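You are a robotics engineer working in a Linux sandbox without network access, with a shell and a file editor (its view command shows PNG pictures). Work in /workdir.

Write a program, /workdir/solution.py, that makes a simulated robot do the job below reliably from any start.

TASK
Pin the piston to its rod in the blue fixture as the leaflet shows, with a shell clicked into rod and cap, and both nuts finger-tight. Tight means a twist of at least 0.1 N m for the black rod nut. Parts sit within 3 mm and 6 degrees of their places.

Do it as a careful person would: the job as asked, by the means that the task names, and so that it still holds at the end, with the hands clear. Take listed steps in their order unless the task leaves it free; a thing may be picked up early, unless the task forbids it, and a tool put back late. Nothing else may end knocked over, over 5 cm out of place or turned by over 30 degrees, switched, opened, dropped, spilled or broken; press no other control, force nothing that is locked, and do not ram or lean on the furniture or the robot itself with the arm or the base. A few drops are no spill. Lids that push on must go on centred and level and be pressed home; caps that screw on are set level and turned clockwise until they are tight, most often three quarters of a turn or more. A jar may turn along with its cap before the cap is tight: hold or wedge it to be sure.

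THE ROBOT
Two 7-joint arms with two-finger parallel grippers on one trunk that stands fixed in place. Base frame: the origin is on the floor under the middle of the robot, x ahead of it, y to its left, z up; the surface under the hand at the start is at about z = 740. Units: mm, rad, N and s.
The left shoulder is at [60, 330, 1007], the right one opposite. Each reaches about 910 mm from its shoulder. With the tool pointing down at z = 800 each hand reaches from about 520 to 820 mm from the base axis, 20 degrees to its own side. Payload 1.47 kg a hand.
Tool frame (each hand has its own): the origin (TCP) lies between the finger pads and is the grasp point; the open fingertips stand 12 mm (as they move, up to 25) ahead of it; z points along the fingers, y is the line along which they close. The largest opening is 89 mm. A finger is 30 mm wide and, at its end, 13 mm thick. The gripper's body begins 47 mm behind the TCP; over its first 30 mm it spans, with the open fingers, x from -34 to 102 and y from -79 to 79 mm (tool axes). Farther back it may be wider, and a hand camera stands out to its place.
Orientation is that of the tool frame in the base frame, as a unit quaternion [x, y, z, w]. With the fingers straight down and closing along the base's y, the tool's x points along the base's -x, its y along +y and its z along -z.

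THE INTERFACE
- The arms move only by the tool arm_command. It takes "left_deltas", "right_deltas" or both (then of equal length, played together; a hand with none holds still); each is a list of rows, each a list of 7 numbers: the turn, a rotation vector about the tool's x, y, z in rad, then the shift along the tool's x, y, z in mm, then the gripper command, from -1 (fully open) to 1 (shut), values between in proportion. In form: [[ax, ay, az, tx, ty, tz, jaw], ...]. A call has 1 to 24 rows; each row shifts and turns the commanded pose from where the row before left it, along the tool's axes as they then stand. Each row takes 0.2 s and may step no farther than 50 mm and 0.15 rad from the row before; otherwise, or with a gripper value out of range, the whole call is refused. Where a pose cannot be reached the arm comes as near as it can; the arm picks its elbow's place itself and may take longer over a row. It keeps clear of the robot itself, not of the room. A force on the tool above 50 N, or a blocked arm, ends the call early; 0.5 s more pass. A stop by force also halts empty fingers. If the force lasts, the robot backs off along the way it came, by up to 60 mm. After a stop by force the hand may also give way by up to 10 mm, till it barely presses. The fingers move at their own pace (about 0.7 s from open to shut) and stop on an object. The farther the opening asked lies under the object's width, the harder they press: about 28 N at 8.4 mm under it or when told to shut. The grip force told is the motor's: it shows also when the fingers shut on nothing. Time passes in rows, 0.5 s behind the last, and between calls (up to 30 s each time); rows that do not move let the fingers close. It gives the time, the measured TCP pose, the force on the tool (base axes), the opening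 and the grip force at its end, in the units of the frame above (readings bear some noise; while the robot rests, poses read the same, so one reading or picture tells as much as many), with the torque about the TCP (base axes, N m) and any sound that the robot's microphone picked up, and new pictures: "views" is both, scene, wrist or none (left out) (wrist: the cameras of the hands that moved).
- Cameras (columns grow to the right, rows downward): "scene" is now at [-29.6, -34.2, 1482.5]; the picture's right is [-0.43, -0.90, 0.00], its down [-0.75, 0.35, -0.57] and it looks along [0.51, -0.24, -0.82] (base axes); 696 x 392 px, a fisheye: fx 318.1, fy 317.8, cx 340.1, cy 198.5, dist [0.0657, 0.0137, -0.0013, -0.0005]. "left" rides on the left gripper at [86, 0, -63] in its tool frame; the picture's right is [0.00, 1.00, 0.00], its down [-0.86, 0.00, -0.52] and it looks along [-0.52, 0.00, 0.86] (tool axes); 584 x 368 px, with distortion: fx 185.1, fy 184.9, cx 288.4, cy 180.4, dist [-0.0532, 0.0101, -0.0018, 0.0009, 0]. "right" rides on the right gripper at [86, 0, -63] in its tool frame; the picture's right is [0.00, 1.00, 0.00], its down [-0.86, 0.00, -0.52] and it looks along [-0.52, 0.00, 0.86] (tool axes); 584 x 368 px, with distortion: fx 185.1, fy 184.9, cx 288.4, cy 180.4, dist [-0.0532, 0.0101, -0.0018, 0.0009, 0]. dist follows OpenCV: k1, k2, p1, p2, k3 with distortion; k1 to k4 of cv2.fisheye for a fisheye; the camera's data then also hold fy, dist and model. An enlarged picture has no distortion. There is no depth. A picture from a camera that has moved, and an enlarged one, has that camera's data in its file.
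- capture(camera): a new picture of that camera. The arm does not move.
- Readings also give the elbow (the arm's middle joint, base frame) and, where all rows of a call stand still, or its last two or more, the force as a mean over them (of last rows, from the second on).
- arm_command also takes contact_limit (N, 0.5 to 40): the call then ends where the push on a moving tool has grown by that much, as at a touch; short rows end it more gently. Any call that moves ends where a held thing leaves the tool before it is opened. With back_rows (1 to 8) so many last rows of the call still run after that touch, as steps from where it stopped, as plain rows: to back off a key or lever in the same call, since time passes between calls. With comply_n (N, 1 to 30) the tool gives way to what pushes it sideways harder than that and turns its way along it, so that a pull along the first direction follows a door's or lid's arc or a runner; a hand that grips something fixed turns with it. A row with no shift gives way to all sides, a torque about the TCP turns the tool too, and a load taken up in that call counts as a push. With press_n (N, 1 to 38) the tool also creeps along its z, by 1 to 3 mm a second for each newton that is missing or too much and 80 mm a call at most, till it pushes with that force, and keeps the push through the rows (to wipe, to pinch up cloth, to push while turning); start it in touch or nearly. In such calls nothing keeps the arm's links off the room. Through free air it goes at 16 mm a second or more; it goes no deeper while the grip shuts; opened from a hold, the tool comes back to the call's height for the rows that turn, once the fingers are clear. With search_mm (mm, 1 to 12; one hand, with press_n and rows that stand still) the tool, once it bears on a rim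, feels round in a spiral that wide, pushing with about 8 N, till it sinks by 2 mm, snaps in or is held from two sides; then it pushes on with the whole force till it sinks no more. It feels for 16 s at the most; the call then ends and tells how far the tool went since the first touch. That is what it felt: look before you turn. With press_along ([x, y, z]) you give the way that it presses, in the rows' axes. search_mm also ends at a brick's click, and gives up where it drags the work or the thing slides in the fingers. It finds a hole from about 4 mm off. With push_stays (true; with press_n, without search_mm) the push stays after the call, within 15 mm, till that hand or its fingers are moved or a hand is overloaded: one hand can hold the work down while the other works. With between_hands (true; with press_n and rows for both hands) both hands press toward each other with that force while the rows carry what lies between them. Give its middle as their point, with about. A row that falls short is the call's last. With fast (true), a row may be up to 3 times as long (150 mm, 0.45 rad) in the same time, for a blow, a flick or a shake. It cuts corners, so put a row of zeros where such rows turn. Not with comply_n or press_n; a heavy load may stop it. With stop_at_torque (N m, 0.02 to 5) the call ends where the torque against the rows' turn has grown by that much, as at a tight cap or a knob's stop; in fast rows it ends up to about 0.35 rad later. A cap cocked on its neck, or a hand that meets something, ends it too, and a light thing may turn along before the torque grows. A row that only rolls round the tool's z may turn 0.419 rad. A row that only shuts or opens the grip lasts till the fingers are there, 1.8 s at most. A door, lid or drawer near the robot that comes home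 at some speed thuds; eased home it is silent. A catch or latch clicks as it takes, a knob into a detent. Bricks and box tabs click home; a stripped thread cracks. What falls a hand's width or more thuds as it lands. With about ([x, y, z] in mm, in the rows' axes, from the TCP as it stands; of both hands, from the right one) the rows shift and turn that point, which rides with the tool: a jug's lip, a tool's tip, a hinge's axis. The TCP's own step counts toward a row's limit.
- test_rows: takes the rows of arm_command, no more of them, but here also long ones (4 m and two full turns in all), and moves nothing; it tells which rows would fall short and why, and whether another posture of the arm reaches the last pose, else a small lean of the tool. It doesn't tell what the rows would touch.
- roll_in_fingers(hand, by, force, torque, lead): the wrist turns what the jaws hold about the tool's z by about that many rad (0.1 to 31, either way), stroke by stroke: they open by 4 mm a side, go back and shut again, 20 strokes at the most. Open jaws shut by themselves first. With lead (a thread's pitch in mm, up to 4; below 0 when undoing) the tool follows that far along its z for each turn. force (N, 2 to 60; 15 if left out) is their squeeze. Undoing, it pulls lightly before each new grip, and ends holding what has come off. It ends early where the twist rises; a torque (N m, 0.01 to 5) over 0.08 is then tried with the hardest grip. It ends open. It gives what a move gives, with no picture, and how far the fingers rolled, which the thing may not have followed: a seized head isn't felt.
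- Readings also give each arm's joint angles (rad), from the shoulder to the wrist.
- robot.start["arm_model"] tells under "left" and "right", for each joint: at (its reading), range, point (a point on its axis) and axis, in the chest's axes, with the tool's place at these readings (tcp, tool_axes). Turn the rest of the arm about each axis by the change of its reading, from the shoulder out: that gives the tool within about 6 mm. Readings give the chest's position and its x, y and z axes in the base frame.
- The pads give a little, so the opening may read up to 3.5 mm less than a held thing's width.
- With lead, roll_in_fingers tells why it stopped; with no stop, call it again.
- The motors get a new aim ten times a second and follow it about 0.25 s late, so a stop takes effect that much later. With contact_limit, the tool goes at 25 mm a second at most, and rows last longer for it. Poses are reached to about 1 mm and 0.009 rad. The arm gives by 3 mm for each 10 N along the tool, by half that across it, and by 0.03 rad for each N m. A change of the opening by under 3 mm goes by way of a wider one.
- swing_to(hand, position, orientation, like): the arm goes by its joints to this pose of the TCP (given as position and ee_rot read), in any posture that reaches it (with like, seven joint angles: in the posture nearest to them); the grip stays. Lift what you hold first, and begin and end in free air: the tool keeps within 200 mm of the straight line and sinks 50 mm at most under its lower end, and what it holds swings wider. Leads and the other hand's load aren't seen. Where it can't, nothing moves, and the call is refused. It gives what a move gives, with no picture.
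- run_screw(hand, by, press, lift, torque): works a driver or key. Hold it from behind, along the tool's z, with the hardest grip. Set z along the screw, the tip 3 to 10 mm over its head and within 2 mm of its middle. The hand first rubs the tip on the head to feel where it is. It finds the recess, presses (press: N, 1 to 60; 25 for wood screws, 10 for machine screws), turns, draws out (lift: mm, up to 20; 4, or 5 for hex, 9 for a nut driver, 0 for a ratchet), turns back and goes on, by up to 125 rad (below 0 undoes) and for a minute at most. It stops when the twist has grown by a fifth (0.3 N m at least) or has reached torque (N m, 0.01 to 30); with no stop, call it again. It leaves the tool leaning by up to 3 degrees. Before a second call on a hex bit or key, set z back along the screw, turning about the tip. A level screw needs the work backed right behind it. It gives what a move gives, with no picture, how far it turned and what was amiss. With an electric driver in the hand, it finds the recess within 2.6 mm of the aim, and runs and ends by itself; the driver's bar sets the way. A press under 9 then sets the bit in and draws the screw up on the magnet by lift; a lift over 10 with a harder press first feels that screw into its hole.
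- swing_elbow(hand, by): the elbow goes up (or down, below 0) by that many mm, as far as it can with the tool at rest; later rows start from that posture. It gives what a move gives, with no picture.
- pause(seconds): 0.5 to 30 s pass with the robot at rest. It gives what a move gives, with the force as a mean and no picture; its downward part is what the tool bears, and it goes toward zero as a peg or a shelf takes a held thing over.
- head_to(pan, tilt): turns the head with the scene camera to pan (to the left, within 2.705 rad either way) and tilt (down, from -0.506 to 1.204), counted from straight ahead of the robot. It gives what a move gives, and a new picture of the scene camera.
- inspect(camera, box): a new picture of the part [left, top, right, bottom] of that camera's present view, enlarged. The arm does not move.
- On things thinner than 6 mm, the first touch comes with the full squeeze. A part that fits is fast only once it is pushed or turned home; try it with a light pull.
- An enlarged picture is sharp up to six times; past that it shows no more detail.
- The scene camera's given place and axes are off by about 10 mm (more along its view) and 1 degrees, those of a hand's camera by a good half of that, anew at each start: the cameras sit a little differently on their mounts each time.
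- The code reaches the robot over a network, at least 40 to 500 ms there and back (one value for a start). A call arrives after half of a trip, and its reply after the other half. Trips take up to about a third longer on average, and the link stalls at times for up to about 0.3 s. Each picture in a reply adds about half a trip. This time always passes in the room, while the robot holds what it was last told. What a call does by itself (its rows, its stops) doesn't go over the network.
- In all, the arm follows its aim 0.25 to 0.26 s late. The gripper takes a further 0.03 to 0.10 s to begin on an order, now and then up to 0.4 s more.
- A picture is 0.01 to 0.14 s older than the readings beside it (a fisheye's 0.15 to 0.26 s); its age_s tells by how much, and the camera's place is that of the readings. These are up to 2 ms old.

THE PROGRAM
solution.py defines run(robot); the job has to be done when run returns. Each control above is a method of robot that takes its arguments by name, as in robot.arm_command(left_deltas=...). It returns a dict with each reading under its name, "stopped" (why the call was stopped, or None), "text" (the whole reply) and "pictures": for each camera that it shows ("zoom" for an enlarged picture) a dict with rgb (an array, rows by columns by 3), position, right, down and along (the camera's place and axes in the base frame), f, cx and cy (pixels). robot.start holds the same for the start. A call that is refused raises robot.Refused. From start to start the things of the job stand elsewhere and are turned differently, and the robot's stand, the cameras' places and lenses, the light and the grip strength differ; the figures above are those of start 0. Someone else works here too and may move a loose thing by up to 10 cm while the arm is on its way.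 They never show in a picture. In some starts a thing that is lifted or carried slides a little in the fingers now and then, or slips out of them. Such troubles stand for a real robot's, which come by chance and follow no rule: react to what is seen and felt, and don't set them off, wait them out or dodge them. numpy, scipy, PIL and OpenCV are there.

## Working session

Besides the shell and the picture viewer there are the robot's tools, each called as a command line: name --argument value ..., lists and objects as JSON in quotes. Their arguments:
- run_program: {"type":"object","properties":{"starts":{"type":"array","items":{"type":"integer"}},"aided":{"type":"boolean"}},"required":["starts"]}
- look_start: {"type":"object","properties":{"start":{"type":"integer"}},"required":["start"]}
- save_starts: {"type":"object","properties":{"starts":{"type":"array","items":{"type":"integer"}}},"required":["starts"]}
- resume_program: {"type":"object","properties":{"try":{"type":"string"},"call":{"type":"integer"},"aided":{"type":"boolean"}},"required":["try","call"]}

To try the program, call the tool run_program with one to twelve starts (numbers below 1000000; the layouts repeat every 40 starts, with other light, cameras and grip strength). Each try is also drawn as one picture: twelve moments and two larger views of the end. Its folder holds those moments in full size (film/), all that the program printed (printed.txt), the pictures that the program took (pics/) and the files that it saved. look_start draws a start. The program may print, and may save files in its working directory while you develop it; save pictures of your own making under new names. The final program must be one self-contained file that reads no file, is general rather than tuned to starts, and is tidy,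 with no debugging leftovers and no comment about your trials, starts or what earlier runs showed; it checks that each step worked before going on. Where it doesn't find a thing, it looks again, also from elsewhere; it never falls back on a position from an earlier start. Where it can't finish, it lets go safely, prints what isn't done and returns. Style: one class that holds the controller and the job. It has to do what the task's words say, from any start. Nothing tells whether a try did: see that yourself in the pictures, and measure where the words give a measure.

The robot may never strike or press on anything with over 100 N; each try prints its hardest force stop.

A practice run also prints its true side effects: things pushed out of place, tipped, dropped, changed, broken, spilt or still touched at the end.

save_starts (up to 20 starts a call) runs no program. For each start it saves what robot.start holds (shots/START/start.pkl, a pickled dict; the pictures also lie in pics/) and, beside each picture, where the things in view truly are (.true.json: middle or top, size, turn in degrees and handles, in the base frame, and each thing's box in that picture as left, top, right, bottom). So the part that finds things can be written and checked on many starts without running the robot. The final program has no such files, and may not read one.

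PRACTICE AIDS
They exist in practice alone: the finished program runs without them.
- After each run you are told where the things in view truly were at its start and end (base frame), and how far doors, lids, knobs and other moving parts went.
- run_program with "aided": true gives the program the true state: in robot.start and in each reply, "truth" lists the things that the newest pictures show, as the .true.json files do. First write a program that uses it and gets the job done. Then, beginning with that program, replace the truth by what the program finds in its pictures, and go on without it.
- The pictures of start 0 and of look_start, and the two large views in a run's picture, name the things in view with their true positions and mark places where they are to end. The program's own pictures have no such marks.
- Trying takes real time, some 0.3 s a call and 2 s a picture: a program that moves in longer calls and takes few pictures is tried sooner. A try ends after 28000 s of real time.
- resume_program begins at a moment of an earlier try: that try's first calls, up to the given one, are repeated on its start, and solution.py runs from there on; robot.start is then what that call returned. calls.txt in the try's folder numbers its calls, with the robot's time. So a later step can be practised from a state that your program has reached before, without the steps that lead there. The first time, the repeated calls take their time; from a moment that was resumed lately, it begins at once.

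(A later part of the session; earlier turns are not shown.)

```bash
cd /workdir && cat src/c_vision.py src/d_arm.py
```

```text
# ---------------------------------------------------------------- pictures

def colour_channels(rgb):
    """Brightness, redness and yellowness, on scales that make differences independent of the exposure."""
    light = np.log(cv2.GaussianBlur(rgb.astype(np.float32), (0, 0), 0.8) + 20)
    return np.dstack([light.mean(2), 2 * (light[..., 0] - light[..., 1]), 2 * (light[..., 1] - light[..., 2])])


def make_view(picture, correction, gap):
    """A picture of the hand's camera, with the corrected camera pose."""
    given = squared(picture['position'], [picture[axis] for axis in ('right', 'down', 'along')])
    return Record(rgb=picture['rgb'], channels=colour_channels(picture['rgb']), f=picture['f'],
                  centre=(picture['cx'], picture['cy']), bend=picture.get('dist'), given=given,
                  camera=given @ correction, tool=given @ inv(CAMERA), gap=round(gap, 1), ridges={})


def project(view, points):
    local = apply(inv(view.camera), points)
    flat = local[..., :2] / np.maximum(local[..., 2:], 1e-3)
    if view.bend is not None:
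        square = np.minimum((flat ** 2).sum(-1, keepdims=True), 9)
        flat = flat * (1 + view.bend[0] * square + view.bend[1] * square ** 2)
    return flat * view.f + view.centre


def inside(view, pixels, border=4):
    return ((pixels > border) & (pixels < np.array(view.rgb.shape[1::-1]) - 1 - border)).all(-1)


def sample(image, pixels, how=cv2.INTER_LINEAR):
    pixels = pixels.astype(np.float32)
    return cv2.remap(image, pixels[..., 0], pixels[..., 1], how, borderMode=cv2.BORDER_REPLICATE)


def magnification(view, point):
    """Pixels for each mm at that point."""
    return view.f / max(apply(inv(view.camera), point)[Z], 20)


def expected_edges(view, shape, pose, step, screens):
    """Where the shape's edges should show: their points, pixels and normals in the picture."""
    points, directions = outline(shape, pose, view.camera[:3, 3], step, screens)
    pixels = project(view, points)
    along = project(view, points + 0.1 * directions) - pixels
    normals = along[:, ::-1] * (-1, 1) / np.maximum(norm(along, axis=1), 1e-9)[:, None]
    keep = inside(view, pixels)
    return points[keep], pixels[keep], normals[keep]


def nearest_edges(view, pixels, normals, reach):
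    """For each expected edge: how far along its normal the likeliest real one lies, and how strong that is."""
    steps = np.arange(-int(reach) - 3, int(reach) + 4)
    across = pixels[:, None] + steps[:, None] * normals[:, None]
    along = normals[:, None, ::-1] * (1.5, -1.5)
    profile = sum(sample(view.channels, across + side * along, cv2.INTER_CUBIC) for side in (-1, 0, 1)) / 3
    slope = norm(profile[:, 2:] - profile[:, :-2], axis=2) / 2
    before, here, after = slope[:, :-2], slope[:, 1:-1], slope[:, 2:]
    peak = (here >= before) & (here > after) & (here > 0.012)
    place = np.where(peak, steps[2:-2] + 0.5 * (before - after) / np.minimum(before - 2 * here + after, -1e-9), 0)
    merit = peak * np.minimum(here, 0.1) ** 0.7 * np.exp(-2 * (place / reach) ** 2)
    best = np.arange(len(pixels)), merit.argmax(1)
    return place[best], here[best] * peak[best]


def ridge_maps(view, shrink):
    """Edge strength in twelve directions, in a picture shrunk by that factor."""
    if shrink not in view.ridges:
        small = cv2.GaussianBlur(view.channels, (0, 0), 0.5 * shrink)[::shrink, ::shrink]
        down, right = np.gradient(small, axis=(0, 1))
        slopes = np.array([norm(np.cos(a) * right + np.sin(a) * down, axis=2) for a in np.arange(12) * np.pi / 12])
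        ridges = np.maximum(slopes - 1.5 * np.roll(slopes, 6, axis=0) - 0.01, 0)
        view.ridges[shrink] = (ridges / (ridges + 0.06)).astype(np.float32)
    return view.ridges[shrink]


def slide(view, shape, pose, reach, screens=(), plane=None):
    """Slides the shape (within the plane that has this normal) to where its edges fit best. Gives pose and merit."""
    middle = apply(pose, shape.points.mean(0))
    scale = magnification(view, middle)
    shrink = max(2, int(round(0.8 * scale)))
    size = norm(np.ptp(shape.points, axis=0))
    _, pixels, normals = expected_edges(view, shape, pose, max(1.5, size / 30), screens)
    if len(pixels) < 12:
        return pose, 0.0
    ridges, span = ridge_maps(view, shrink), int(reach * scale / shrink) + 1
    columns, rows = np.round(pixels / shrink).astype(int).T
    directions = np.round(np.arctan2(normals[:, 1], normals[:, 0]) * 12 / np.pi).astype(int) % 12
    total = np.zeros((2 * span + 1, 2 * span + 1), np.float32)
    for direction, row, column in zip(directions, rows, columns):
        top, left = max(0, span - row), max(0, span - column)
        window = ridges[direction, row - span + top:row + span + 1, column - span + left:column + span + 1]
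        total[top:top + window.shape[0], left:left + window.shape[1]] += window
    row, column = np.unravel_index(total.argmax(), total.shape)
    pixel = project(view, middle) + shrink * np.array([column - span, row - span])
    eye, ray = view.camera[:3, 3], view.camera[:3, :3] @ np.r_[(pixel - view.centre) / view.f, 1]
    plane = ray if plane is None else plane
    return frame(eye + ray * ((middle - eye) @ plane) / (ray @ plane) - middle) @ pose, total.max() / len(pixels)


def fit(views, shape, pose, spread, screens=(), basis=None, reaches=(1.6, 0.9, 0.5, 0.4)):
    """Refines a pose on the edges in the views.

    spread tells how far (mm, degrees) the pose may be off along and about the axes of basis. The result holds the
    pose, the share of the expected edges that were found, how many there were, and the weight of the measurement.
    """
    middle = apply(pose, shape.points.mean(0))
    basis = frame(middle) if basis is None else basis
    prior = np.diag(1 / np.r_[spread[:3], np.radians(spread[3:])] ** 2)
    step = np.clip(norm(np.ptp(shape.points, axis=0)) / 70, 0.5, 2)
    total, result = np.zeros(6), Record(pose=pose, share=0.0, count=0, weight=np.zeros((6, 6)))
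    for reach in reaches:
        slopes, misses, strengths, limits = [], [], [], []
        for view in views:
            points, pixels, normals = expected_edges(view, shape, result.pose, step, screens(view))
            if len(points) < 12:
                continue
            scale = magnification(view, middle)
            miss, strength = nearest_edges(view, pixels, normals, max(reach * scale, 2))
            local = apply(inv(view.camera), points)
            push = np.c_[normals, -(normals * local[:, :2]).sum(1) / local[:, 2]] * view.f / local[:, 2:] / scale
            push = push @ view.camera[:3, :3].T @ basis[:3, :3]
            slopes.append(np.c_[push, np.cross(apply(inv(basis), points), push)])
            misses.append(miss / scale)
            strengths.append(strength)
            limits.append(np.full(len(miss), max(0.45, 1.3 / scale)))
        if not slopes:
            return result
        slopes, misses, strengths, limits = map(np.concatenate, (slopes, misses, strengths, limits))
        change = np.zeros(6)
        for _ in range(5):
            trust = np.minimum(strengths / 0.06, 1) / (1 + ((misses - slopes @ change) / (reach / 2.5)) ** 2)
            weighted = slopes.T * trust * 1500 / max(len(trust), 100)
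            change = np.linalg.solve(weighted @ slopes + prior, weighted @ misses - prior @ total)
        total += change
        found = (strengths > 0.02) & (abs(misses - slopes @ change) < limits)
        result = Record(pose=basis @ twist(total) @ inv(basis) @ pose, share=found.mean(), count=len(found),
                        weight=weighted @ slopes)
    return result


def find_mat(view):
    """Where the fixture stands, judged by the red mat; None if no mat shows."""
    cell, rim = 4, 8
    xs, ys = np.arange(100, 1000, cell), np.arange(-900, 300, cell)
    points = np.stack(np.broadcast_arrays(xs[:, None], ys, TABLE), -1)
    pixels = project(view, points)
    light, red, _ = np.moveaxis(sample(view.channels, pixels), -1, 0)
    votes = np.where(red > 0.4, 1, -1) * (inside(view, pixels) & (light > np.log(55)))
    mat = np.ones(((MAT[1] - MAT[0]) // cell, (MAT[3] - MAT[2]) // cell))
    pattern = np.pad(mat, rim, constant_values=-1).astype(np.float32)
    merit = cv2.matchTemplate(votes.astype(np.float32), pattern, cv2.TM_CCORR)
    i, j = np.unravel_index(merit.argmax(), merit.shape)
    return shift(xs[i + rim] - MAT[0], ys[j + rim] - MAT[2], TABLE) if merit.max() > 0.35 * mat.size else None


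def solve_camera(sightings, fingers, bench):
    """The camera's true place on the hand and the fixture's pose, from fits of the fixture and the fingers.

    Each fit is a (view, result) pair whose weight refers to the axes of the thing that was fitted.
    """
    def whitener(result, noise):
        scatter = inv(result.weight + 1e-3 * np.eye(6)) + np.diag(np.repeat(noise, 3) ** 2)
        return inv(np.linalg.cholesky(scatter))

    def errors(values):
        correction, fixture = twist(values[:6]), bench @ twist(values[6:])
        rows = [values / np.array([8, 8, 8, 0.015, 0.015, 0.015, 50, 50, 0.2, 1e-4, 1e-4, 0.05])]
        for pairs, noise in ((sightings, (0.3, 0.0007)), (fingers, (0.1, 0.002))):
            for view, result in pairs:
                seen = view.given @ correction @ inv(view.camera) @ result.pose
                rows.append(whitener(result, noise) @ untwist(inv(view.tool if pairs is fingers else fixture) @ seen))
        return np.concatenate(rows)

    bench = frame((*bench[:2, 3], TABLE)) @ turn(Z, np.degrees(untwist(bench)[5]))
    values = np.zeros(12)
    for _ in range(4):
        now = errors(values)
        slopes = np.array([errors(values + 1e-5 * unit) - now for unit in np.eye(12)]).T / 1e-5
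        values -= np.linalg.lstsq(slopes, now, rcond=None)[0]
    return twist(values[:6]), bench @ twist(values[6:]), np.sqrt(np.mean(errors(values) ** 2))


def join_views(views):
    """One picture made of enlarged ones that were taken from the same place."""
    f = max(view.f for view in views)
    corners = np.concatenate([(np.array([(0, 0), view.rgb.shape[1::-1]]) - view.centre) * f / view.f for view in views])
    centre, size = -corners.min(0), tuple(np.ptp(corners, axis=0).astype(int).tolist())
    total = 0
    for view in views:
        scale = f / view.f
        rows, columns = (np.minimum(np.arange(n), np.arange(n)[::-1]) + 1e-3 for n in view.rgb.shape[:2])
        weighted = np.dstack([view.rgb, np.ones(view.rgb.shape[:2])]) * np.minimum(rows[:, None], columns)[..., None]
        total = total + cv2.warpAffine(weighted, np.c_[scale * np.eye(2), centre - scale * np.array(view.centre)], size)
    rgb = (total[..., :3] / np.maximum(total[..., 3:], 1e-6)).astype(np.uint8)
    return Record(**{**vars(views[0]), 'rgb': rgb, 'channels': colour_channels(rgb), 'f': f, 'centre': centre,
                     'ridges': {}})


def silhouette(view, shape, pose, grow):
    """A window of the picture, the pixels in it that the shape covers, and these grown by so many pixels."""
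    pixels = np.round(project(view, apply(pose, shape.points))).astype(np.int32)
    low = np.clip(pixels.min(0) - grow, 0, np.array(view.rgb.shape[1::-1]) - 1)
    high = np.clip(pixels.max(0) + grow + 1, low + 1, view.rgb.shape[1::-1])
    mask = np.zeros((high - low)[::-1], np.uint8)
    for corners in (pixels - low).astype(np.int32)[shape.faces]:
        cv2.fillConvexPoly(mask, corners, 1)
    return np.s_[low[1]:high[1], low[0]:high[0]], mask > 0, cv2.dilate(mask, np.ones((2 * grow + 1,) * 2)) > 0


def blank_out(maps, view, shape, pose):
    window, _, grown = silhouette(view, shape, pose, 3)
    for marks in maps.values():
        marks[window] &= ~grown


def on_plane(view, pixels, level):
    """Where the rays through the pixels meet a level plane."""
    rays = np.insert((pixels - view.centre) / view.f, 2, 1, axis=-1) @ view.camera[:3, :3].T
    return view.camera[:3, 3] + rays * (level - view.camera[Z, 3]) / np.minimum(rays[..., 2:], -1e-3)


def colour_maps(view, bench):
    """Where steel and copper stand out against the table, and where they could."""
    pixels = np.dstack(np.indices(view.rgb.shape[:2])[::-1])
    x, y, _ = np.moveaxis(apply(inv(bench), on_plane(view, pixels, bench[Z, 3])), -1, 0)
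    free = (view.rgb.any(-1) & (x > MAT[0] + 2) & (x < MAT[1] - 2) & (y > MAT[2] + 2)
            & (y < np.where(abs(x) < 43, 316, 276)))
    on_mat, beside = free & (y < MAT[3] - 2), free & (y > MAT[3] + 18)
    mat = np.median(view.channels[on_mat & (view.channels[..., 1] > 0.4)], 0)
    light, red, yellow = np.moveaxis(view.channels - mat, -1, 0)
    dark = light < (np.median(light[beside]) if beside.any() else 0.4) - 0.25
    copper = free & (red > -0.4) & (yellow > 0.27)
    shown = on_mat | (free & dark) | copper
    steel = shown & (red < -0.35)
    return dict(steel=steel, copper=copper, both=steel | copper, shown=shown)


def judge(view, kind, pose, maps, screens):
    """Fits a part that stands on something level, and rates how well its edges and its colour are borne out."""
    result = fit([view], kind.shape, pose, (3, 3, 0.2, 0.2, 0.2, 6), lambda _: screens,
                 reaches=(*np.geomspace(max(3, kind.size / 30), 2, 3), 1.3, 1))
    window, body, grown = silhouette(view, kind.shape, result.pose, 6)
    colour, shown, rim = maps[kind.colour][window], maps['shown'][window], grown & ~body
    cover = (colour & body).sum() / max((shown & body).sum(), 0.5 * body.sum(), 1)
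    result.merit = result.share * cover * (1 - (colour & rim).sum() / max(rim.sum(), 1))
    return result


def candidates(view, kind, maps, screens, level):
    """Likely poses of a part on the table, in any of the ways that it can rest."""
    size = kind.size * view.f / (view.camera[Z, 3] - level)
    near, around = (cv2.blur(maps[kind.colour].astype(np.float32), (int(share * size),) * 2) for share in (0.6, 1.4))
    density = near - around
    for _ in range(kind.spots):
        row, column = np.unravel_index(density.argmax(), density.shape)
        if density[row, column] < 0.04:
            return
        cv2.circle(density, (int(column), int(row)), int(0.6 * size), 0, -1)
        for rank, rest in enumerate(kind.rests):
            middle = apply(rest, kind.middle)
            spot = on_plane(view, np.array([column, row]), level + middle[Z]) - (0, 0, middle[Z])
            tries = [slide(view, kind.shape, frame(spot) @ turn(Z, yaw) @ shift(*-middle[:2]) @ rest, 0.3 * kind.size,
                           screens, plane=np.eye(3)[Z]) for yaw in headings(kind, rest, min(15, 900 / kind.size))]
            for pose, _ in sorted(tries, key=lambda found: -found[1])[:2]:
                yield pose, rank


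# ---------------------------------------------------------------- the arm

def make_arm(start):
    model, chest = start['arm_model']['right'], squared(start['chest position'], start['chest axes'])
    axes = np.array(model['axis']) @ chest[:3, :3].T
    axes /= norm(axes, axis=1)[:, None]
    tool = squared(model['tcp'], model['tool_axes'])
    return Record(at=np.array(model['at']), limits=np.array(model['range']), points=apply(chest, model['point']),
                  axes=axes, cross=np.cross(np.eye(3), axes[:, None]), tool=chest @ tool)


def forward(arm, joints):
    """Tool pose, joint points, joint axes and Jacobian (lengths in units of 300 mm) for each set of joint angles."""
    rotation, origin = np.tile(np.eye(3), (len(joints), 1, 1)), np.zeros((len(joints), 3))
    points, axes = np.empty((2, len(joints), 7, 3))
    for i, (angle, cross) in enumerate(zip((joints - arm.at).T[..., None, None], arm.cross)):
        points[:, i], axes[:, i] = rotation @ arm.points[i] + origin, rotation @ arm.axes[i]
        rotation = rotation @ (np.eye(3) + np.sin(angle) * cross + (1 - np.cos(angle)) * (cross @ cross))
        origin = points[:, i] - rotation @ arm.points[i]
    tool = np.tile(np.eye(4), (len(joints), 1, 1))
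    tool[:, :3, :3], tool[:, :3, 3] = rotation, origin
    tool = tool @ arm.tool
    jacobian = np.concatenate([np.cross(axes, tool[:, None, :3, 3] - points) / 300, axes], 2).swapaxes(1, 2)
    return tool, points, axes, jacobian


def pursue(arm, joints, targets, rounds):
    """Moves the joints toward the targets by the least change, as the robot does. Gives joints and the miss in mm."""
    for _ in range(rounds):
        tool, _, _, jacobian = forward(arm, joints)
        spin = Rotation.from_matrix(targets[:, :3, :3] @ tool[:, :3, :3].swapaxes(1, 2)).as_rotvec()
        error = np.c_[(targets[:, :3, 3] - tool[:, :3, 3]) / 300, spin]
        back = jacobian.swapaxes(1, 2)
        change = (back @ np.linalg.solve(jacobian @ back + 2e-4 * np.eye(6), error[..., None]))[..., 0]
        joints = joints + change * np.minimum(1, 0.5 / (abs(change).max(1, keepdims=True) + 1e-9))
    return joints, 300 * norm(error, axis=1)


def follow(arm, joints, ways):
    """The joint angles along each of the dense ways, and where the arm keeps to it."""
    track, kept = [], []
    for targets in ways.swapaxes(0, 1):
        joints, miss = pursue(arm, joints, targets, 2)
        track.append(joints)
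        kept.append(miss < 8)
    return np.stack(track, 1), np.stack(kept, 1)


def postures(arm, targets):
    """Several sets of joint angles for each target (elbow in five places, wrist both ways), and which reach it."""
    wrist = targets[:, :3, 3] - 250 * targets[:, :3, Z] - arm.points[0]
    seeds = np.array([(*shoulder, 1.6, *hand) for hand in ((0, 1.2, 0), (2.2, -0.6, 0), (-2.2, -0.6, 0))
                      for shoulder in ((0, 0.2, 0), (1, 0.6, -0.9), (-1, 0.6, 0.9), (-1, -0.6, 0.9), (1, -0.5, -0.9))])
    joints = (seeds + np.arctan2(wrist[:, Y], wrist[:, X])[:, None, None] * np.eye(7)[0]).reshape(-1, 7)
    targets = np.repeat(targets, len(seeds), axis=0)
    rest = forward(arm, joints)[0][:, :3, :3].swapaxes(1, 2) @ targets[:, :3, :3]
    joints[:, 6] = np.arctan2(rest[:, 1, 0] - rest[:, 0, 1], rest[:, 0, 0] + rest[:, 1, 1])
    joints, miss = pursue(arm, joints, targets, 14)
    joints[:, ::2] = (joints[:, ::2] + np.pi) % (2 * np.pi) - np.pi
    return joints.reshape(-1, len(seeds), 7), (miss < 1).reshape(-1, len(seeds))


def ease(arm, joints, obstacles):
    """Room for the links, travel left in the joints and agility, each 0 where it runs out and 1 where it is ample."""
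    flat = joints.reshape(-1, 7)
    tool, points, axes, jacobian = forward(arm, flat)
    elbow, wrist, flange = points[:, 3], points[:, 4], points[:, 6]
    forearm, aside = [wrist - back * axes[:, 4] for back in (80, 160, 240)], -70 * axes[:, 3]
    links = np.stack([elbow, elbow + aside, (elbow + forearm[2]) / 2 + aside, forearm[2] + aside, *forearm,
                      wrist - 40 * axes[:, 5], wrist + 25 * axes[:, 5], flange - 95 * axes[:, 6],
                      flange - 30 * axes[:, 6]], 1)
    room = (point_distance(links, obstacles).min(2) - (60, 62, 62, 62, 65, 55, 55, 50, 55, 55, 45)).min(1)
    hand = (tool[:, None] @ np.array([[0, 0, -10, 1], [95, 0, -80, 1], [0, 55, -65, 1], [0, -55, -65, 1],
                                      [0, 0, -130, 1]])[..., None])[..., :3, 0]
    upper = np.stack([arm.points[0] + share * (points[:, 2] - arm.points[0]) for share in (0, 0.35, 0.7)], 1)
    column = np.broadcast_to(arm.points[0] - np.outer((80, 170, 260), (0, 0, 1)), upper.shape)
    for outer, inner, apart in ((hand, np.concatenate([upper, column, links[:, 3:7]], 1), 85),
                                (links[:, 7:], np.concatenate([upper, column], 1), 115)):
        room = np.minimum(room, norm(outer[:, :, None] - inner[:, None], axis=3).min((1, 2)) - apart)
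    travel = np.minimum(flat - arm.limits[:, 0], arm.limits[:, 1] - flat).min(1)
    agility = np.sqrt(np.maximum(np.linalg.eigvalsh(jacobian @ jacobian.swapaxes(1, 2))[:, 0], 0))
    return np.array([(room - 5) / 55, (travel - 0.12) / 0.45, (agility - 0.08) / 0.15]).reshape(3, *joints.shape[:-1])


def strain(arm, joints, obstacles):
    """How awkward each posture is; infinite where it must not be used."""
    margins = ease(arm, joints, obstacles)
    return np.where(margins.min(0) < 0, np.inf, 3 * (np.maximum(1 - margins, 0) ** 2).sum(0))


def best_postures(arm, ways, obstacles, near):
    """For each way, the cost of the easiest posture in which the arm can follow it, and its first joint angles.

    The ways lie close together, so those that end turned alike are rated once.
    """
    _, distinct, alike = np.unique(np.round(ways[:, -1, :3, :3].reshape(-1, 9) + 1e-4, 1), True, True, axis=0)
    joints, reached = postures(arm, ways[distinct, -1])
    cost = np.where(reached, strain(arm, joints, obstacles), np.inf)
    extra = 0.15 * norm(joints - near, axis=2) + 0.25 * abs(joints[..., 4])
    cost[np.argsort(np.argsort(cost + extra)) >= 4] = np.inf
    way, seed = np.nonzero(np.isfinite(cost))
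    if len(way):
        track, kept = follow(arm, joints[way, seed], densify(ways[distinct, ::-1], 35)[way])
        joints[way, seed] = track[:, -1]
        cost[way, seed] = np.where(kept, strain(arm, track, obstacles), np.inf).max(1)
    best = alike, (cost + extra).argmin(1)[alike]
    return (cost + extra)[best], pursue(arm, joints[best], ways[:, 0], 3)[0]


def swing_pieces(arm, start, end):
    """Splits a move by the joints into pieces short enough to stay near their chords; gives the ends of these."""
    for count in range(int(abs(end - start).max() / 2.5) + 1, 6):
        joints = np.linspace(start, end, 8 * count + 1)
        places = forward(arm, joints)[0][:, :3, 3]
        pieces = [places[8 * i:8 * i + 9] for i in range(count)]
        if all(norm(p - np.linspace(p[0], p[-1], 9), axis=1).max() < 120 and p[:, Z].min() > p[::8, Z].min() - 30
               for p in pieces):
            break
    return joints[8::8]
```

```bash
cd /workdir && cat src/e_job.py
```

```text
# ---------------------------------------------------------------- the job

PARKED = shift(380, 380, 1100)
ROBOT_ITSELF = blocks([block(-90, 40, -50, 50, 700, 1600), block(-100, 500, 250, 480, 1050, 1450),
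                       block(-50, 150, 240, 420, 700, 1300), block(-100, 160, -500, 500, 600, 740)])
LITTER = blocks([block(-290, 125, -227, 320, 0, 40)])
STANDOFF, LIFT = 65, 40
ON_TABLE = (4, 4, 0.3, 0.2, 0.2, 5)
WAYS_UP = [(turn(Z, azimuth) @ turn(Y, tilt))[:3, Z] for azimuth, tilt in
           ((0, 0), (180, 37), (90, 37), (-90, 37), (-45, 45), (135, 20), (-135, 20), (180, 90))]


def rows_along(corners, step, jaw):
    poses = densify(np.array([corners]), step, 0.13)[0]
    return [[*np.roll(untwist(inv(a) @ b), 3).tolist(), jaw] for a, b in zip(poses, poses[1:])]


def lowering(poses):
    """Paths that lower a part to these poses."""
    return np.stack([shift(z=LIFT) @ poses, poses], 1)


class PistonJob:
    """Drives the right arm through the leaflet's steps. Whatever goes wrong in a step raises RuntimeError."""

    def __init__(self, robot):
        self.robot, self.reply = robot, robot.start
        self.arm = make_arm(robot.start)
        self.lens = robot.start['pictures']['right']
        self.correction = np.eye(4)     # from the camera's given pose to its true one
        self.biases = []                # from the tool's reading to its pose in each picture
        self.aimed = self.tool()        # where the tool comes to rest under the present command
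        self.jaw = -1.0
        self.way_out = []               # poses by which the hand leaves the work that it is at
        self.bench = None               # pose of the fixture
        self.surveyed = False           # whether all that lies on the table is known
        self.held = self.grip = None
        self.snapped = False
        self.random = np.random.default_rng(0)
        kinds = dict(piston=piston_kind(), rod=rod_kind(), pin=pin_kind(), cap=cap_kind(), shell=shell_kind(),
                     nut=nut_kind())
        self.parts = [Record(number=number, name=name, kind=kinds[name], pose=None, in_hand=None, seated=False)
                      for number, name in enumerate(('piston', 'rod', 'cap', 'pin', 'shell', 'shell', 'nut', 'nut'))]

    # ------------------------------------------------------------ controller

    def call(self, control, **arguments):
        reply = getattr(self.robot, control)(**arguments)
        self.reply = {**self.reply, **reply}
        self.snapped |= 'snap' in reply['text']
        return reply

    def act(self, control, **arguments):
        """Moves the robot and watches the load; tells why the move was stopped, if it was."""
        reply = self.call(control, **arguments)
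        self.aimed = self.tool()
        if self.held and (self.gap() < self.grip.width - 5 or 'left the tool' in reply['text']
                          or 'thud' in reply['text']):
            raise RuntimeError(f'the {self.held.name} has slipped')
        return reply['stopped']

    def reading(self, hand='right'):
        return frame(self.reply[f'{hand}_position'], Rotation.from_quat(self.reply[f'{hand}_ee_rot']).as_matrix())

    def bias(self):
        return np.median(self.biases or [np.zeros(6)], 0)

    def tool(self):
        return compound(self.bias(), self.reading())

    def joints(self):
        return np.array(self.reply['right_joint angles'])

    def gap(self):
        return float(np.clip(self.reply['right_finger_gap'], 0, WIDEST))

    def send(self, rows, hand='right', **options):
        for first in range(0, len(rows), 24):
            stopped = self.act('arm_command', **{f'{hand}_deltas': rows[first:first + 24]}, **options)
            if stopped:
                return stopped
        return None

    def go(self, corners, step, **options):
        """Goes straight from corner to corner. After slow moves the reading's scatter is averaged out."""
        stopped = self.send(rows_along([self.aimed, *corners], step, self.jaw), **options)
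        error = untwist(inv(corners[-1]) @ self.tool())
        if not stopped and step < 6 and norm(error[:3]) < 1.6:
            self.aimed = corners[-1] @ twist(0.4 * error)
        return stopped

    def move(self, *corners, step=40):
        """Goes through the corners and makes sure of arriving."""
        for _ in range(2):
            stopped = self.go(corners, step)
            distance, angle = offset(self.tool(), corners[-1])
            if stopped or distance > 25:
                raise RuntimeError(f'a move ended {distance:.0f} mm short ({stopped})')
            if distance < 5 and angle < 2:
                return
            corners = corners[-1:]
        raise RuntimeError('the arm does not reach its aim')

    def glide(self, target):
        """Goes straight to a target, the last bit in short legs that take out the arm's lag."""
        way = densify(np.array([[self.aimed, target]]), 1)[0]
        for short, step in ((7, 12), (3.5, 4), (0, 4)):
            if short == 0 or len(way) > short + 2:
                self.move(way[-1 - int(short)], step=step)

    def feel(self, target, limit, step=1.5):
        """Goes gently toward the target; tells whether a touch ended the move."""
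        return bool(self.go([target], step, contact_limit=limit))

    def press(self, direction, force, seconds, **options):
        along = (np.array(direction, float) @ self.tool()[:3, :3]).tolist()
        self.send([[0, 0, 0, 0, 0, 0, self.jaw]] * round(5 * seconds), press_n=force, press_along=along, **options)

    def set_gap(self, gap):
        self.jaw, aimed = float(np.clip(1 - 2 * gap / WIDEST, -1, 1)), self.aimed
        self.send([[0, 0, 0, 0, 0, 0, self.jaw]])
        if offset(aimed, self.aimed)[0] < 1.6:
            self.aimed = aimed

    def swing(self, joints, target=None, halvings=2):
        """Goes by the joints to a posture, in halves where the robot refuses the whole."""
        pose = forward(self.arm, joints[None])[0][0] if target is None else compound(-self.bias(), target)
        try:
            stopped = self.act('swing_to', hand='right', position=pose[:3, 3].tolist(), like=joints.tolist(),
                               orientation=Rotation.from_matrix(pose[:3, :3]).as_quat().tolist())
        except self.robot.Refused:
            if not halvings:
                raise
            self.swing((self.joints() + joints) / 2, None, halvings - 1)
            self.swing(joints, target, halvings - 1)
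        else:
            if stopped:
                raise RuntimeError(f'a swing was stopped ({stopped})')

    # ------------------------------------------------------------ finding a way

    def obstacles(self, without=(), aloft=False):
        """All that the hand must keep clear of; aloft, or before a survey, that is all low on the table."""
        placed = [(SURROUNDINGS, self.bench), (FIXTURE.boxes, self.bench), (PIN_HOLDER.boxes, self.bench @ HOLDER),
                  (ROBOT_ITSELF, np.eye(4))]
        placed += [(part.kind.boxes, part.pose) for part in self.parts
                   if part.pose is not None and part is not self.held and part not in without]
        if aloft or not self.surveyed:
            placed.append((LITTER, self.bench))
        return gather(placed)

    def hand_and_load(self):
        load = [(self.held.kind.boxes, self.held.in_hand)] if self.held else []
        return gather([(hand_boxes(round(self.gap())), np.eye(4)), *load])

    def in_free_air(self, poses, margin):
        """Whether the hand and its load are clear of everything, and the load is over the table's free part."""
        free = clearance(poses, self.hand_and_load(), self.obstacles(aloft=True), far=margin + 1) > margin
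        x, y, _ = np.moveaxis(apply(inv(self.bench), poses[..., :3, 3]), -1, 0)
        return free & (x > MAT[0] + 15) & (y < MAT[3] + 15) if self.held else free

    def gateways(self, pose, joints, margin):
        """Places in free air to which straight ways lead from a pose, with their joint angles and distances."""
        lengths, fixed = np.arange(0, 241, 10), self.obstacles()
        ways = np.array([[frame(length * direction) @ pose for length in lengths]
                         for direction in (-pose[:3, Z], *WAYS_UP)])
        track, kept = follow(self.arm, np.tile(joints, (len(ways), 1)), ways)
        margins, room = ease(self.arm, track, fixed), clearance(ways, self.hand_and_load(), fixed, far=6)
        kept &= (margins > np.minimum(margins[..., :1], 0) - 0.1).all(0) & (room > room[:, :1] - 2)
        free = np.logical_and.accumulate(kept, 1) & (margins.min(0) > 0) & self.in_free_air(ways, margin + 4)
        free &= np.cumsum(free, 1) % 5 == 1
        free[1:, 0] = False
        return ways[free], track[free], lengths[free.nonzero()[1]]

    def passable(self, tracks, margin, by_rows=False):
        """Which of these dense tracks of joint angles the arm can run through with its load."""
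        good = ease(self.arm, tracks, self.obstacles())[:3 if by_rows else 2].min((0, 2)) > 0
        for some in (np.s_[3::6], np.s_[:]):
            if good.any():
                tools = forward(self.arm, tracks[good, some].reshape(-1, 7))[0]
                good[good] = self.in_free_air(tools, margin).reshape(good.sum(), -1).all(1)
        return good

    def swingable(self, starts, ends, margin):
        return self.passable(np.linspace(starts, ends, 36, axis=1), margin)

    def detour(self, start, end, margin):
        """Postures, one or two, by way of which the arm can swing from start to end; None if none are found."""
        first, last = forward(self.arm, np.array([start, end]))[0][:, :3, 3]
        for spread in (0.15, 0.4, 0.8):
            shares = self.random.uniform(0.2, 0.8, (120, 1))
            vias = start + shares * (end - start) + self.random.normal(0, spread, (120, 7))
            aims = forward(self.arm, vias)[0]
            aims[:, :3, 3] = first + shares * (last - first) + self.random.normal((0, 0, 40), 70, (120, 3))
            vias = pursue(self.arm, vias, aims, 4)[0]
            vias = vias[ease(self.arm, vias, self.obstacles()).min(0) > 0.3]
            if not len(vias):
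                continue
            near, far = (vias[self.swingable(joints + 0 * vias, vias, margin)] for joints in (start, end))
            if len(near) and len(far):
                between = norm(near[:, None] - far, axis=2)
                length = norm(near - start, axis=1)[:, None] + between + 0.5 * (between > 0) + norm(far - end, axis=1)
                i, j = np.unravel_index(np.argsort(length, axis=None)[:60], length.shape)
                for k in np.flatnonzero(self.swingable(near[i], far[j], margin)):
                    return [near[i[k]], far[j[k]]] if between[i[k], j[k]] else [near[i[k]]]
        return None

    def route(self, target, joints, margin, direct):
        """A way to the target: the gateways out and in, and the postures between them unless rows lead across."""
        outs, starts, away = self.gateways(self.tool(), self.joints(), margin)
        ins, ends, back = self.gateways(target, joints, margin)
        length = away[:, None] + 0.5 * norm(outs[:, None, :3, 3] - ins[:, :3, 3], axis=2) + back
        pairs = np.array(np.unravel_index(np.argsort(length, axis=None), length.shape))
        for first in range(0, min(length.size, 160) if direct else 0, 20):
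            i, j = pairs[:, first:first + 20]
            tracks, kept = follow(self.arm, starts[i], densify(np.stack([outs[i], ins[j]], 1), 15, 0.08))
            straight = kept.all(1) & (abs(tracks[:, -1] - ends[j]).max(1) < 0.2)
            if straight.any():
                for k in np.flatnonzero(straight)[self.passable(tracks[straight], margin, by_rows=True)]:
                    return outs[i[k]], ins[j[k]], []
            for k in np.flatnonzero(self.swingable(starts[i], ends[j], margin)):
                return outs[i[k]], ins[j[k]], [starts[i[k]], ends[j[k]]]
        for i, j in pairs.T[:length.size // 2 + 1:length.size // 10 + 1]:
            vias = self.detour(starts[i], ends[j], margin)
            if vias:
                return outs[i], ins[j], [starts[i], *vias, ends[j]]
        return None

    def travel(self, target, joints):
        """Brings the hand through free air to the target, arriving in the given posture."""
        step, direct = 25 if self.held else 40, True
        for margin in (14, 14, 10, 10, 6):
            found = self.route(target, joints, margin, direct)
            if not found:
                continue
            out, gateway, postures = found
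            if not postures:
                self.move(out, gateway, target, step=step)
                return
            if offset(self.tool(), out)[0] > 4:
                self.move(out, step=step)
            stops = np.concatenate([swing_pieces(self.arm, a, b) for a, b in zip(postures, postures[1:])])
            try:
                for stop in stops[:-1]:
                    self.swing(stop)
                self.swing(stops[-1], gateway)
            except self.robot.Refused:
                direct = False
                continue
            if offset(self.tool(), target)[0] > 4:
                self.move(target, step=step)
            return
        raise RuntimeError('no clear way leads there')

    # ------------------------------------------------------------ looking

    def take(self, reply, camera):
        view = make_view(reply['pictures'][camera], self.correction, self.gap())
        reading, before = self.reading(), self.bias()
        self.biases.append(untwist(frame(view.tool[:3, 3] - reading[:3, 3], view.tool[:3, :3] @ reading[:3, :3].T)))
        self.aimed = compound(self.bias() - before, self.aimed)
        return view

    def look(self, points, margin=8):
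        """An enlarged picture that holds the points, with so many mm around them."""
        lens = self.lens
        wide = Record(camera=self.tool() @ CAMERA @ self.correction, f=lens['f'], centre=(lens['cx'], lens['cy']),
                      bend=lens['dist'])
        pixels, size = project(wide, points), np.array(lens['rgb'].shape[1::-1])
        half = np.maximum(np.ptp(pixels, axis=0) / 2 + margin * magnification(wide, np.mean(points, 0)), size / 14)
        half = np.minimum(half, size / 2 - 1)
        middle = np.clip((pixels.min(0) + pixels.max(0)) / 2, half, size - 1 - half)
        box = np.r_[middle - half, middle + half].round().astype(int).tolist()
        return self.take(self.call('inspect', camera='right', box=box), 'zoom')

    def face(self, point, stances):
        """Points the camera at a place from the first easy one of the (azimuth, tilt, distance) stances."""
        poses = np.array([frame(point, (hand_axes(azimuth, tilt) @ CAMERA)[:3, :3]) @ shift(z=-distance) @ inv(CAMERA)
                          for azimuth, tilt, distance in stances])
        fixed = self.obstacles()
        cost, joints = best_postures(self.arm, poses[:, None], fixed, self.joints())
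        cost += 0.3 * np.arange(len(poses))
        cost[clearance(poses, self.hand_and_load(), fixed) < 19] = np.inf
        if np.isfinite(cost.min()):
            self.travel(poses[cost.argmin()], joints[cost.argmin()])
        return np.isfinite(cost.min())

    def screens(self, view, without=()):
        """What may hide a part in this view."""
        things = [(finger_shapes(view.gap).whole, view.tool), (FIXTURE.shape, self.bench),
                  (PIN_HOLDER.shape, self.bench @ HOLDER)]
        for part in self.parts:
            pose = view.tool @ part.in_hand if part is self.held else part.pose
            if pose is not None and part not in without:
                things.append((part.kind.shape, pose))
        return things

    # ------------------------------------------------------------ getting ready

    def park_left_arm(self):
        start = self.reading('left')
        for _ in range(2):
            self.send(rows_along([self.reading('left'), frame(PARKED[:3, 3], start[:3, :3])], 45, -1.0), hand='left')
            if self.reading('left')[Y, 3] > PARKED[Y, 3] - 30:
                return
        raise RuntimeError('the left arm does not get out of the way')

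    def find_bench(self):
        view = make_view(self.lens, self.correction, WIDEST)
        for x, y in ((0, 0), (60, 60), (-60, 60), (0, 60)):
            if x or y:
                self.move(shift(x, y) @ self.tool())
                view = self.take(self.call('capture', camera='right'), 'right')
            self.bench = find_mat(view)
            if self.bench is not None:
                return
        raise RuntimeError('the mat with the fixture is not to be seen')

    def sight_fixture(self):
        """Fits the fixture, wherever the camera's error puts it in the picture."""
        view = self.look(apply(self.bench, FIXTURE.shape.points), margin=22)
        screens = [(finger_shapes(view.gap).whole, view.tool)]
        pose, _ = slide(view, FIXTURE.shape, self.bench, 35, screens)
        result = fit([view], FIXTURE.shape, pose, (15, 15, 15, 2, 2, 2), lambda _: screens, basis=pose,
                     reaches=(5, 3.5, 2.5, 1.6, 1, 0.7))
        return view, result

    def sight_fingers(self):
        shapes = finger_shapes(round(self.gap(), 1))
        view = self.look(apply(self.tool(), shapes.plates.points), margin=4)
        pose = view.camera @ inv(CAMERA @ self.correction)
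        pose, _ = slide(view, shapes.plates, pose, 4, [(shapes.links, pose)])
        return view, fit([view], shapes.plates, pose, (3, 3, 3, 0.3, 0.3, 0.3), lambda _: [(shapes.links, pose)],
                         basis=pose, reaches=(1.2, 0.8, 0.5, 0.4))

    def calibrate(self):
        """Finds the fixture and the camera's true place on the hand."""
        sightings, fingers, misfit = [], [], np.inf
        for azimuth, tilt in ((0, 45), (-60, 45), (-90, 15), (60, 15), (0, 5), (-30, 25), (30, 35), (-60, 0)):
            stances = [(azimuth * share, tilt + more, distance) for share in (1, 0.7) for more in (0, -10, 10)
                       for distance in (260, 310)]
            if not self.face(apply(self.bench, (0, 0, 70)), stances):
                continue
            view, result = self.sight_fixture()
            if result.share > 0.5:
                sightings.append((view, result))
                self.correction, self.bench, misfit = solve_camera(sightings, fingers, self.bench)
            if len(sightings) >= 5 and misfit < 2:
                break
        else:
            raise RuntimeError('the fixture cannot be measured')
        for y in (40, 110, -30):
            self.face(apply(self.bench, (-110, y, 0)), [(0, 25, 230), (0, 10, 230), (-40, 20, 230)])
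            for gap in (WIDEST, 30):
                self.set_gap(gap)
                view, result = self.sight_fingers()
                if result.share > 0.5:
                    fingers.append((view, result))
            self.set_gap(WIDEST)
            if fingers:
                break
        self.correction, self.bench, _ = solve_camera(sightings, fingers, self.bench)

    # ------------------------------------------------------------ finding the parts

    def find_parts(self, view, wanted):
        """Checks that the wanted parts lie where they were, and searches the view for those that do not."""
        maps, screens = colour_maps(view, self.bench), self.screens(view, without=wanted)
        holder = screens.pop(2)
        for shape, pose in screens:
            blank_out(maps, view, shape, pose)
        fixed = self.obstacles(without=self.parts)

        def accept(part, results):
            best = max(results, key=lambda result: result.merit, default=None)
            part.pose = best.pose if best and best.merit > 0.35 and best.share > 0.6 else None
            if part.pose is not None:
                screens.append((part.kind.shape, part.pose))
                blank_out(maps, view, *screens[-1])

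        screens.append(holder)
        for part in wanted:
            last = self.bench @ HOLDER @ shift(z=27) if part.pose is None and part.name == 'pin' else part.pose
            accept(part, [] if last is None else [judge(view, part.kind, last, maps, screens)])
        blank_out(maps, view, *holder)
        for part in wanted:
            if part.pose is None:
                results = []
                for pose, unusual in candidates(view, part.kind, maps, screens, self.bench[Z, 3]):
                    if clearance(shift(z=4) @ pose, part.kind.boxes, fixed) > -5:
                        results.append(judge(view, part.kind, pose, maps, screens))
                        results[-1].merit *= 0.75 if unusual else 1
                accept(part, results)

    def survey(self):
        """Brings the places of the loose parts up to date, looking from elsewhere while one is missing."""
        wanted = self.loose(seen=False)
        for x, y in ((-190, 30), (-150, -110), (-150, 150), (-250, 0)):
            stances = [(0, tilt, distance) for distance in (450, 410, 370) for tilt in (15, 5)]
            if wanted and self.face(apply(self.bench, (x, y, 0)), stances):
                self.set_gap(WIDEST)
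                views = [self.look(apply(self.bench, [(a, b, 0) for a in xs for b in ys]), margin=0)
                         for xs in ((-290, -60), (-110, 125)) for ys in ((-215, 80), (20, 320))]
                self.find_parts(join_views(views), wanted)
                wanted = [part for part in wanted if part.pose is None]
        self.surveyed = True

    def loose(self, seen=True):
        return [part for part in self.parts if not part.seated and (part.pose is not None or not seen)]

    def measure(self, part, spread):
        """Fits a part from close by; spread tells how far it may be from where it is thought to be."""
        held = part is self.held
        view = self.look(apply(self.load() if held else part.pose, part.kind.shape.points))
        screens, shape = self.screens(view, without=[part]), part.kind.shape
        poses = [view.tool @ turn(Y, angle) @ part.in_hand for angle in (0, -4, 4, -9, 9)] if held else [part.pose]
        starts = [poses[0], *(slide(view, shape, pose, 6, screens, None if held else np.eye(3)[Z])[0] for pose in poses)]
        result = max((fit([view], shape, start, spread, lambda _: screens, view.tool if held else None,
                          reaches=(2.5, 1.6, 1, 0.6, 0.4)) for start in starts), key=lambda result: result.share)
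        result.in_hand = inv(view.tool) @ result.pose
        return result
```

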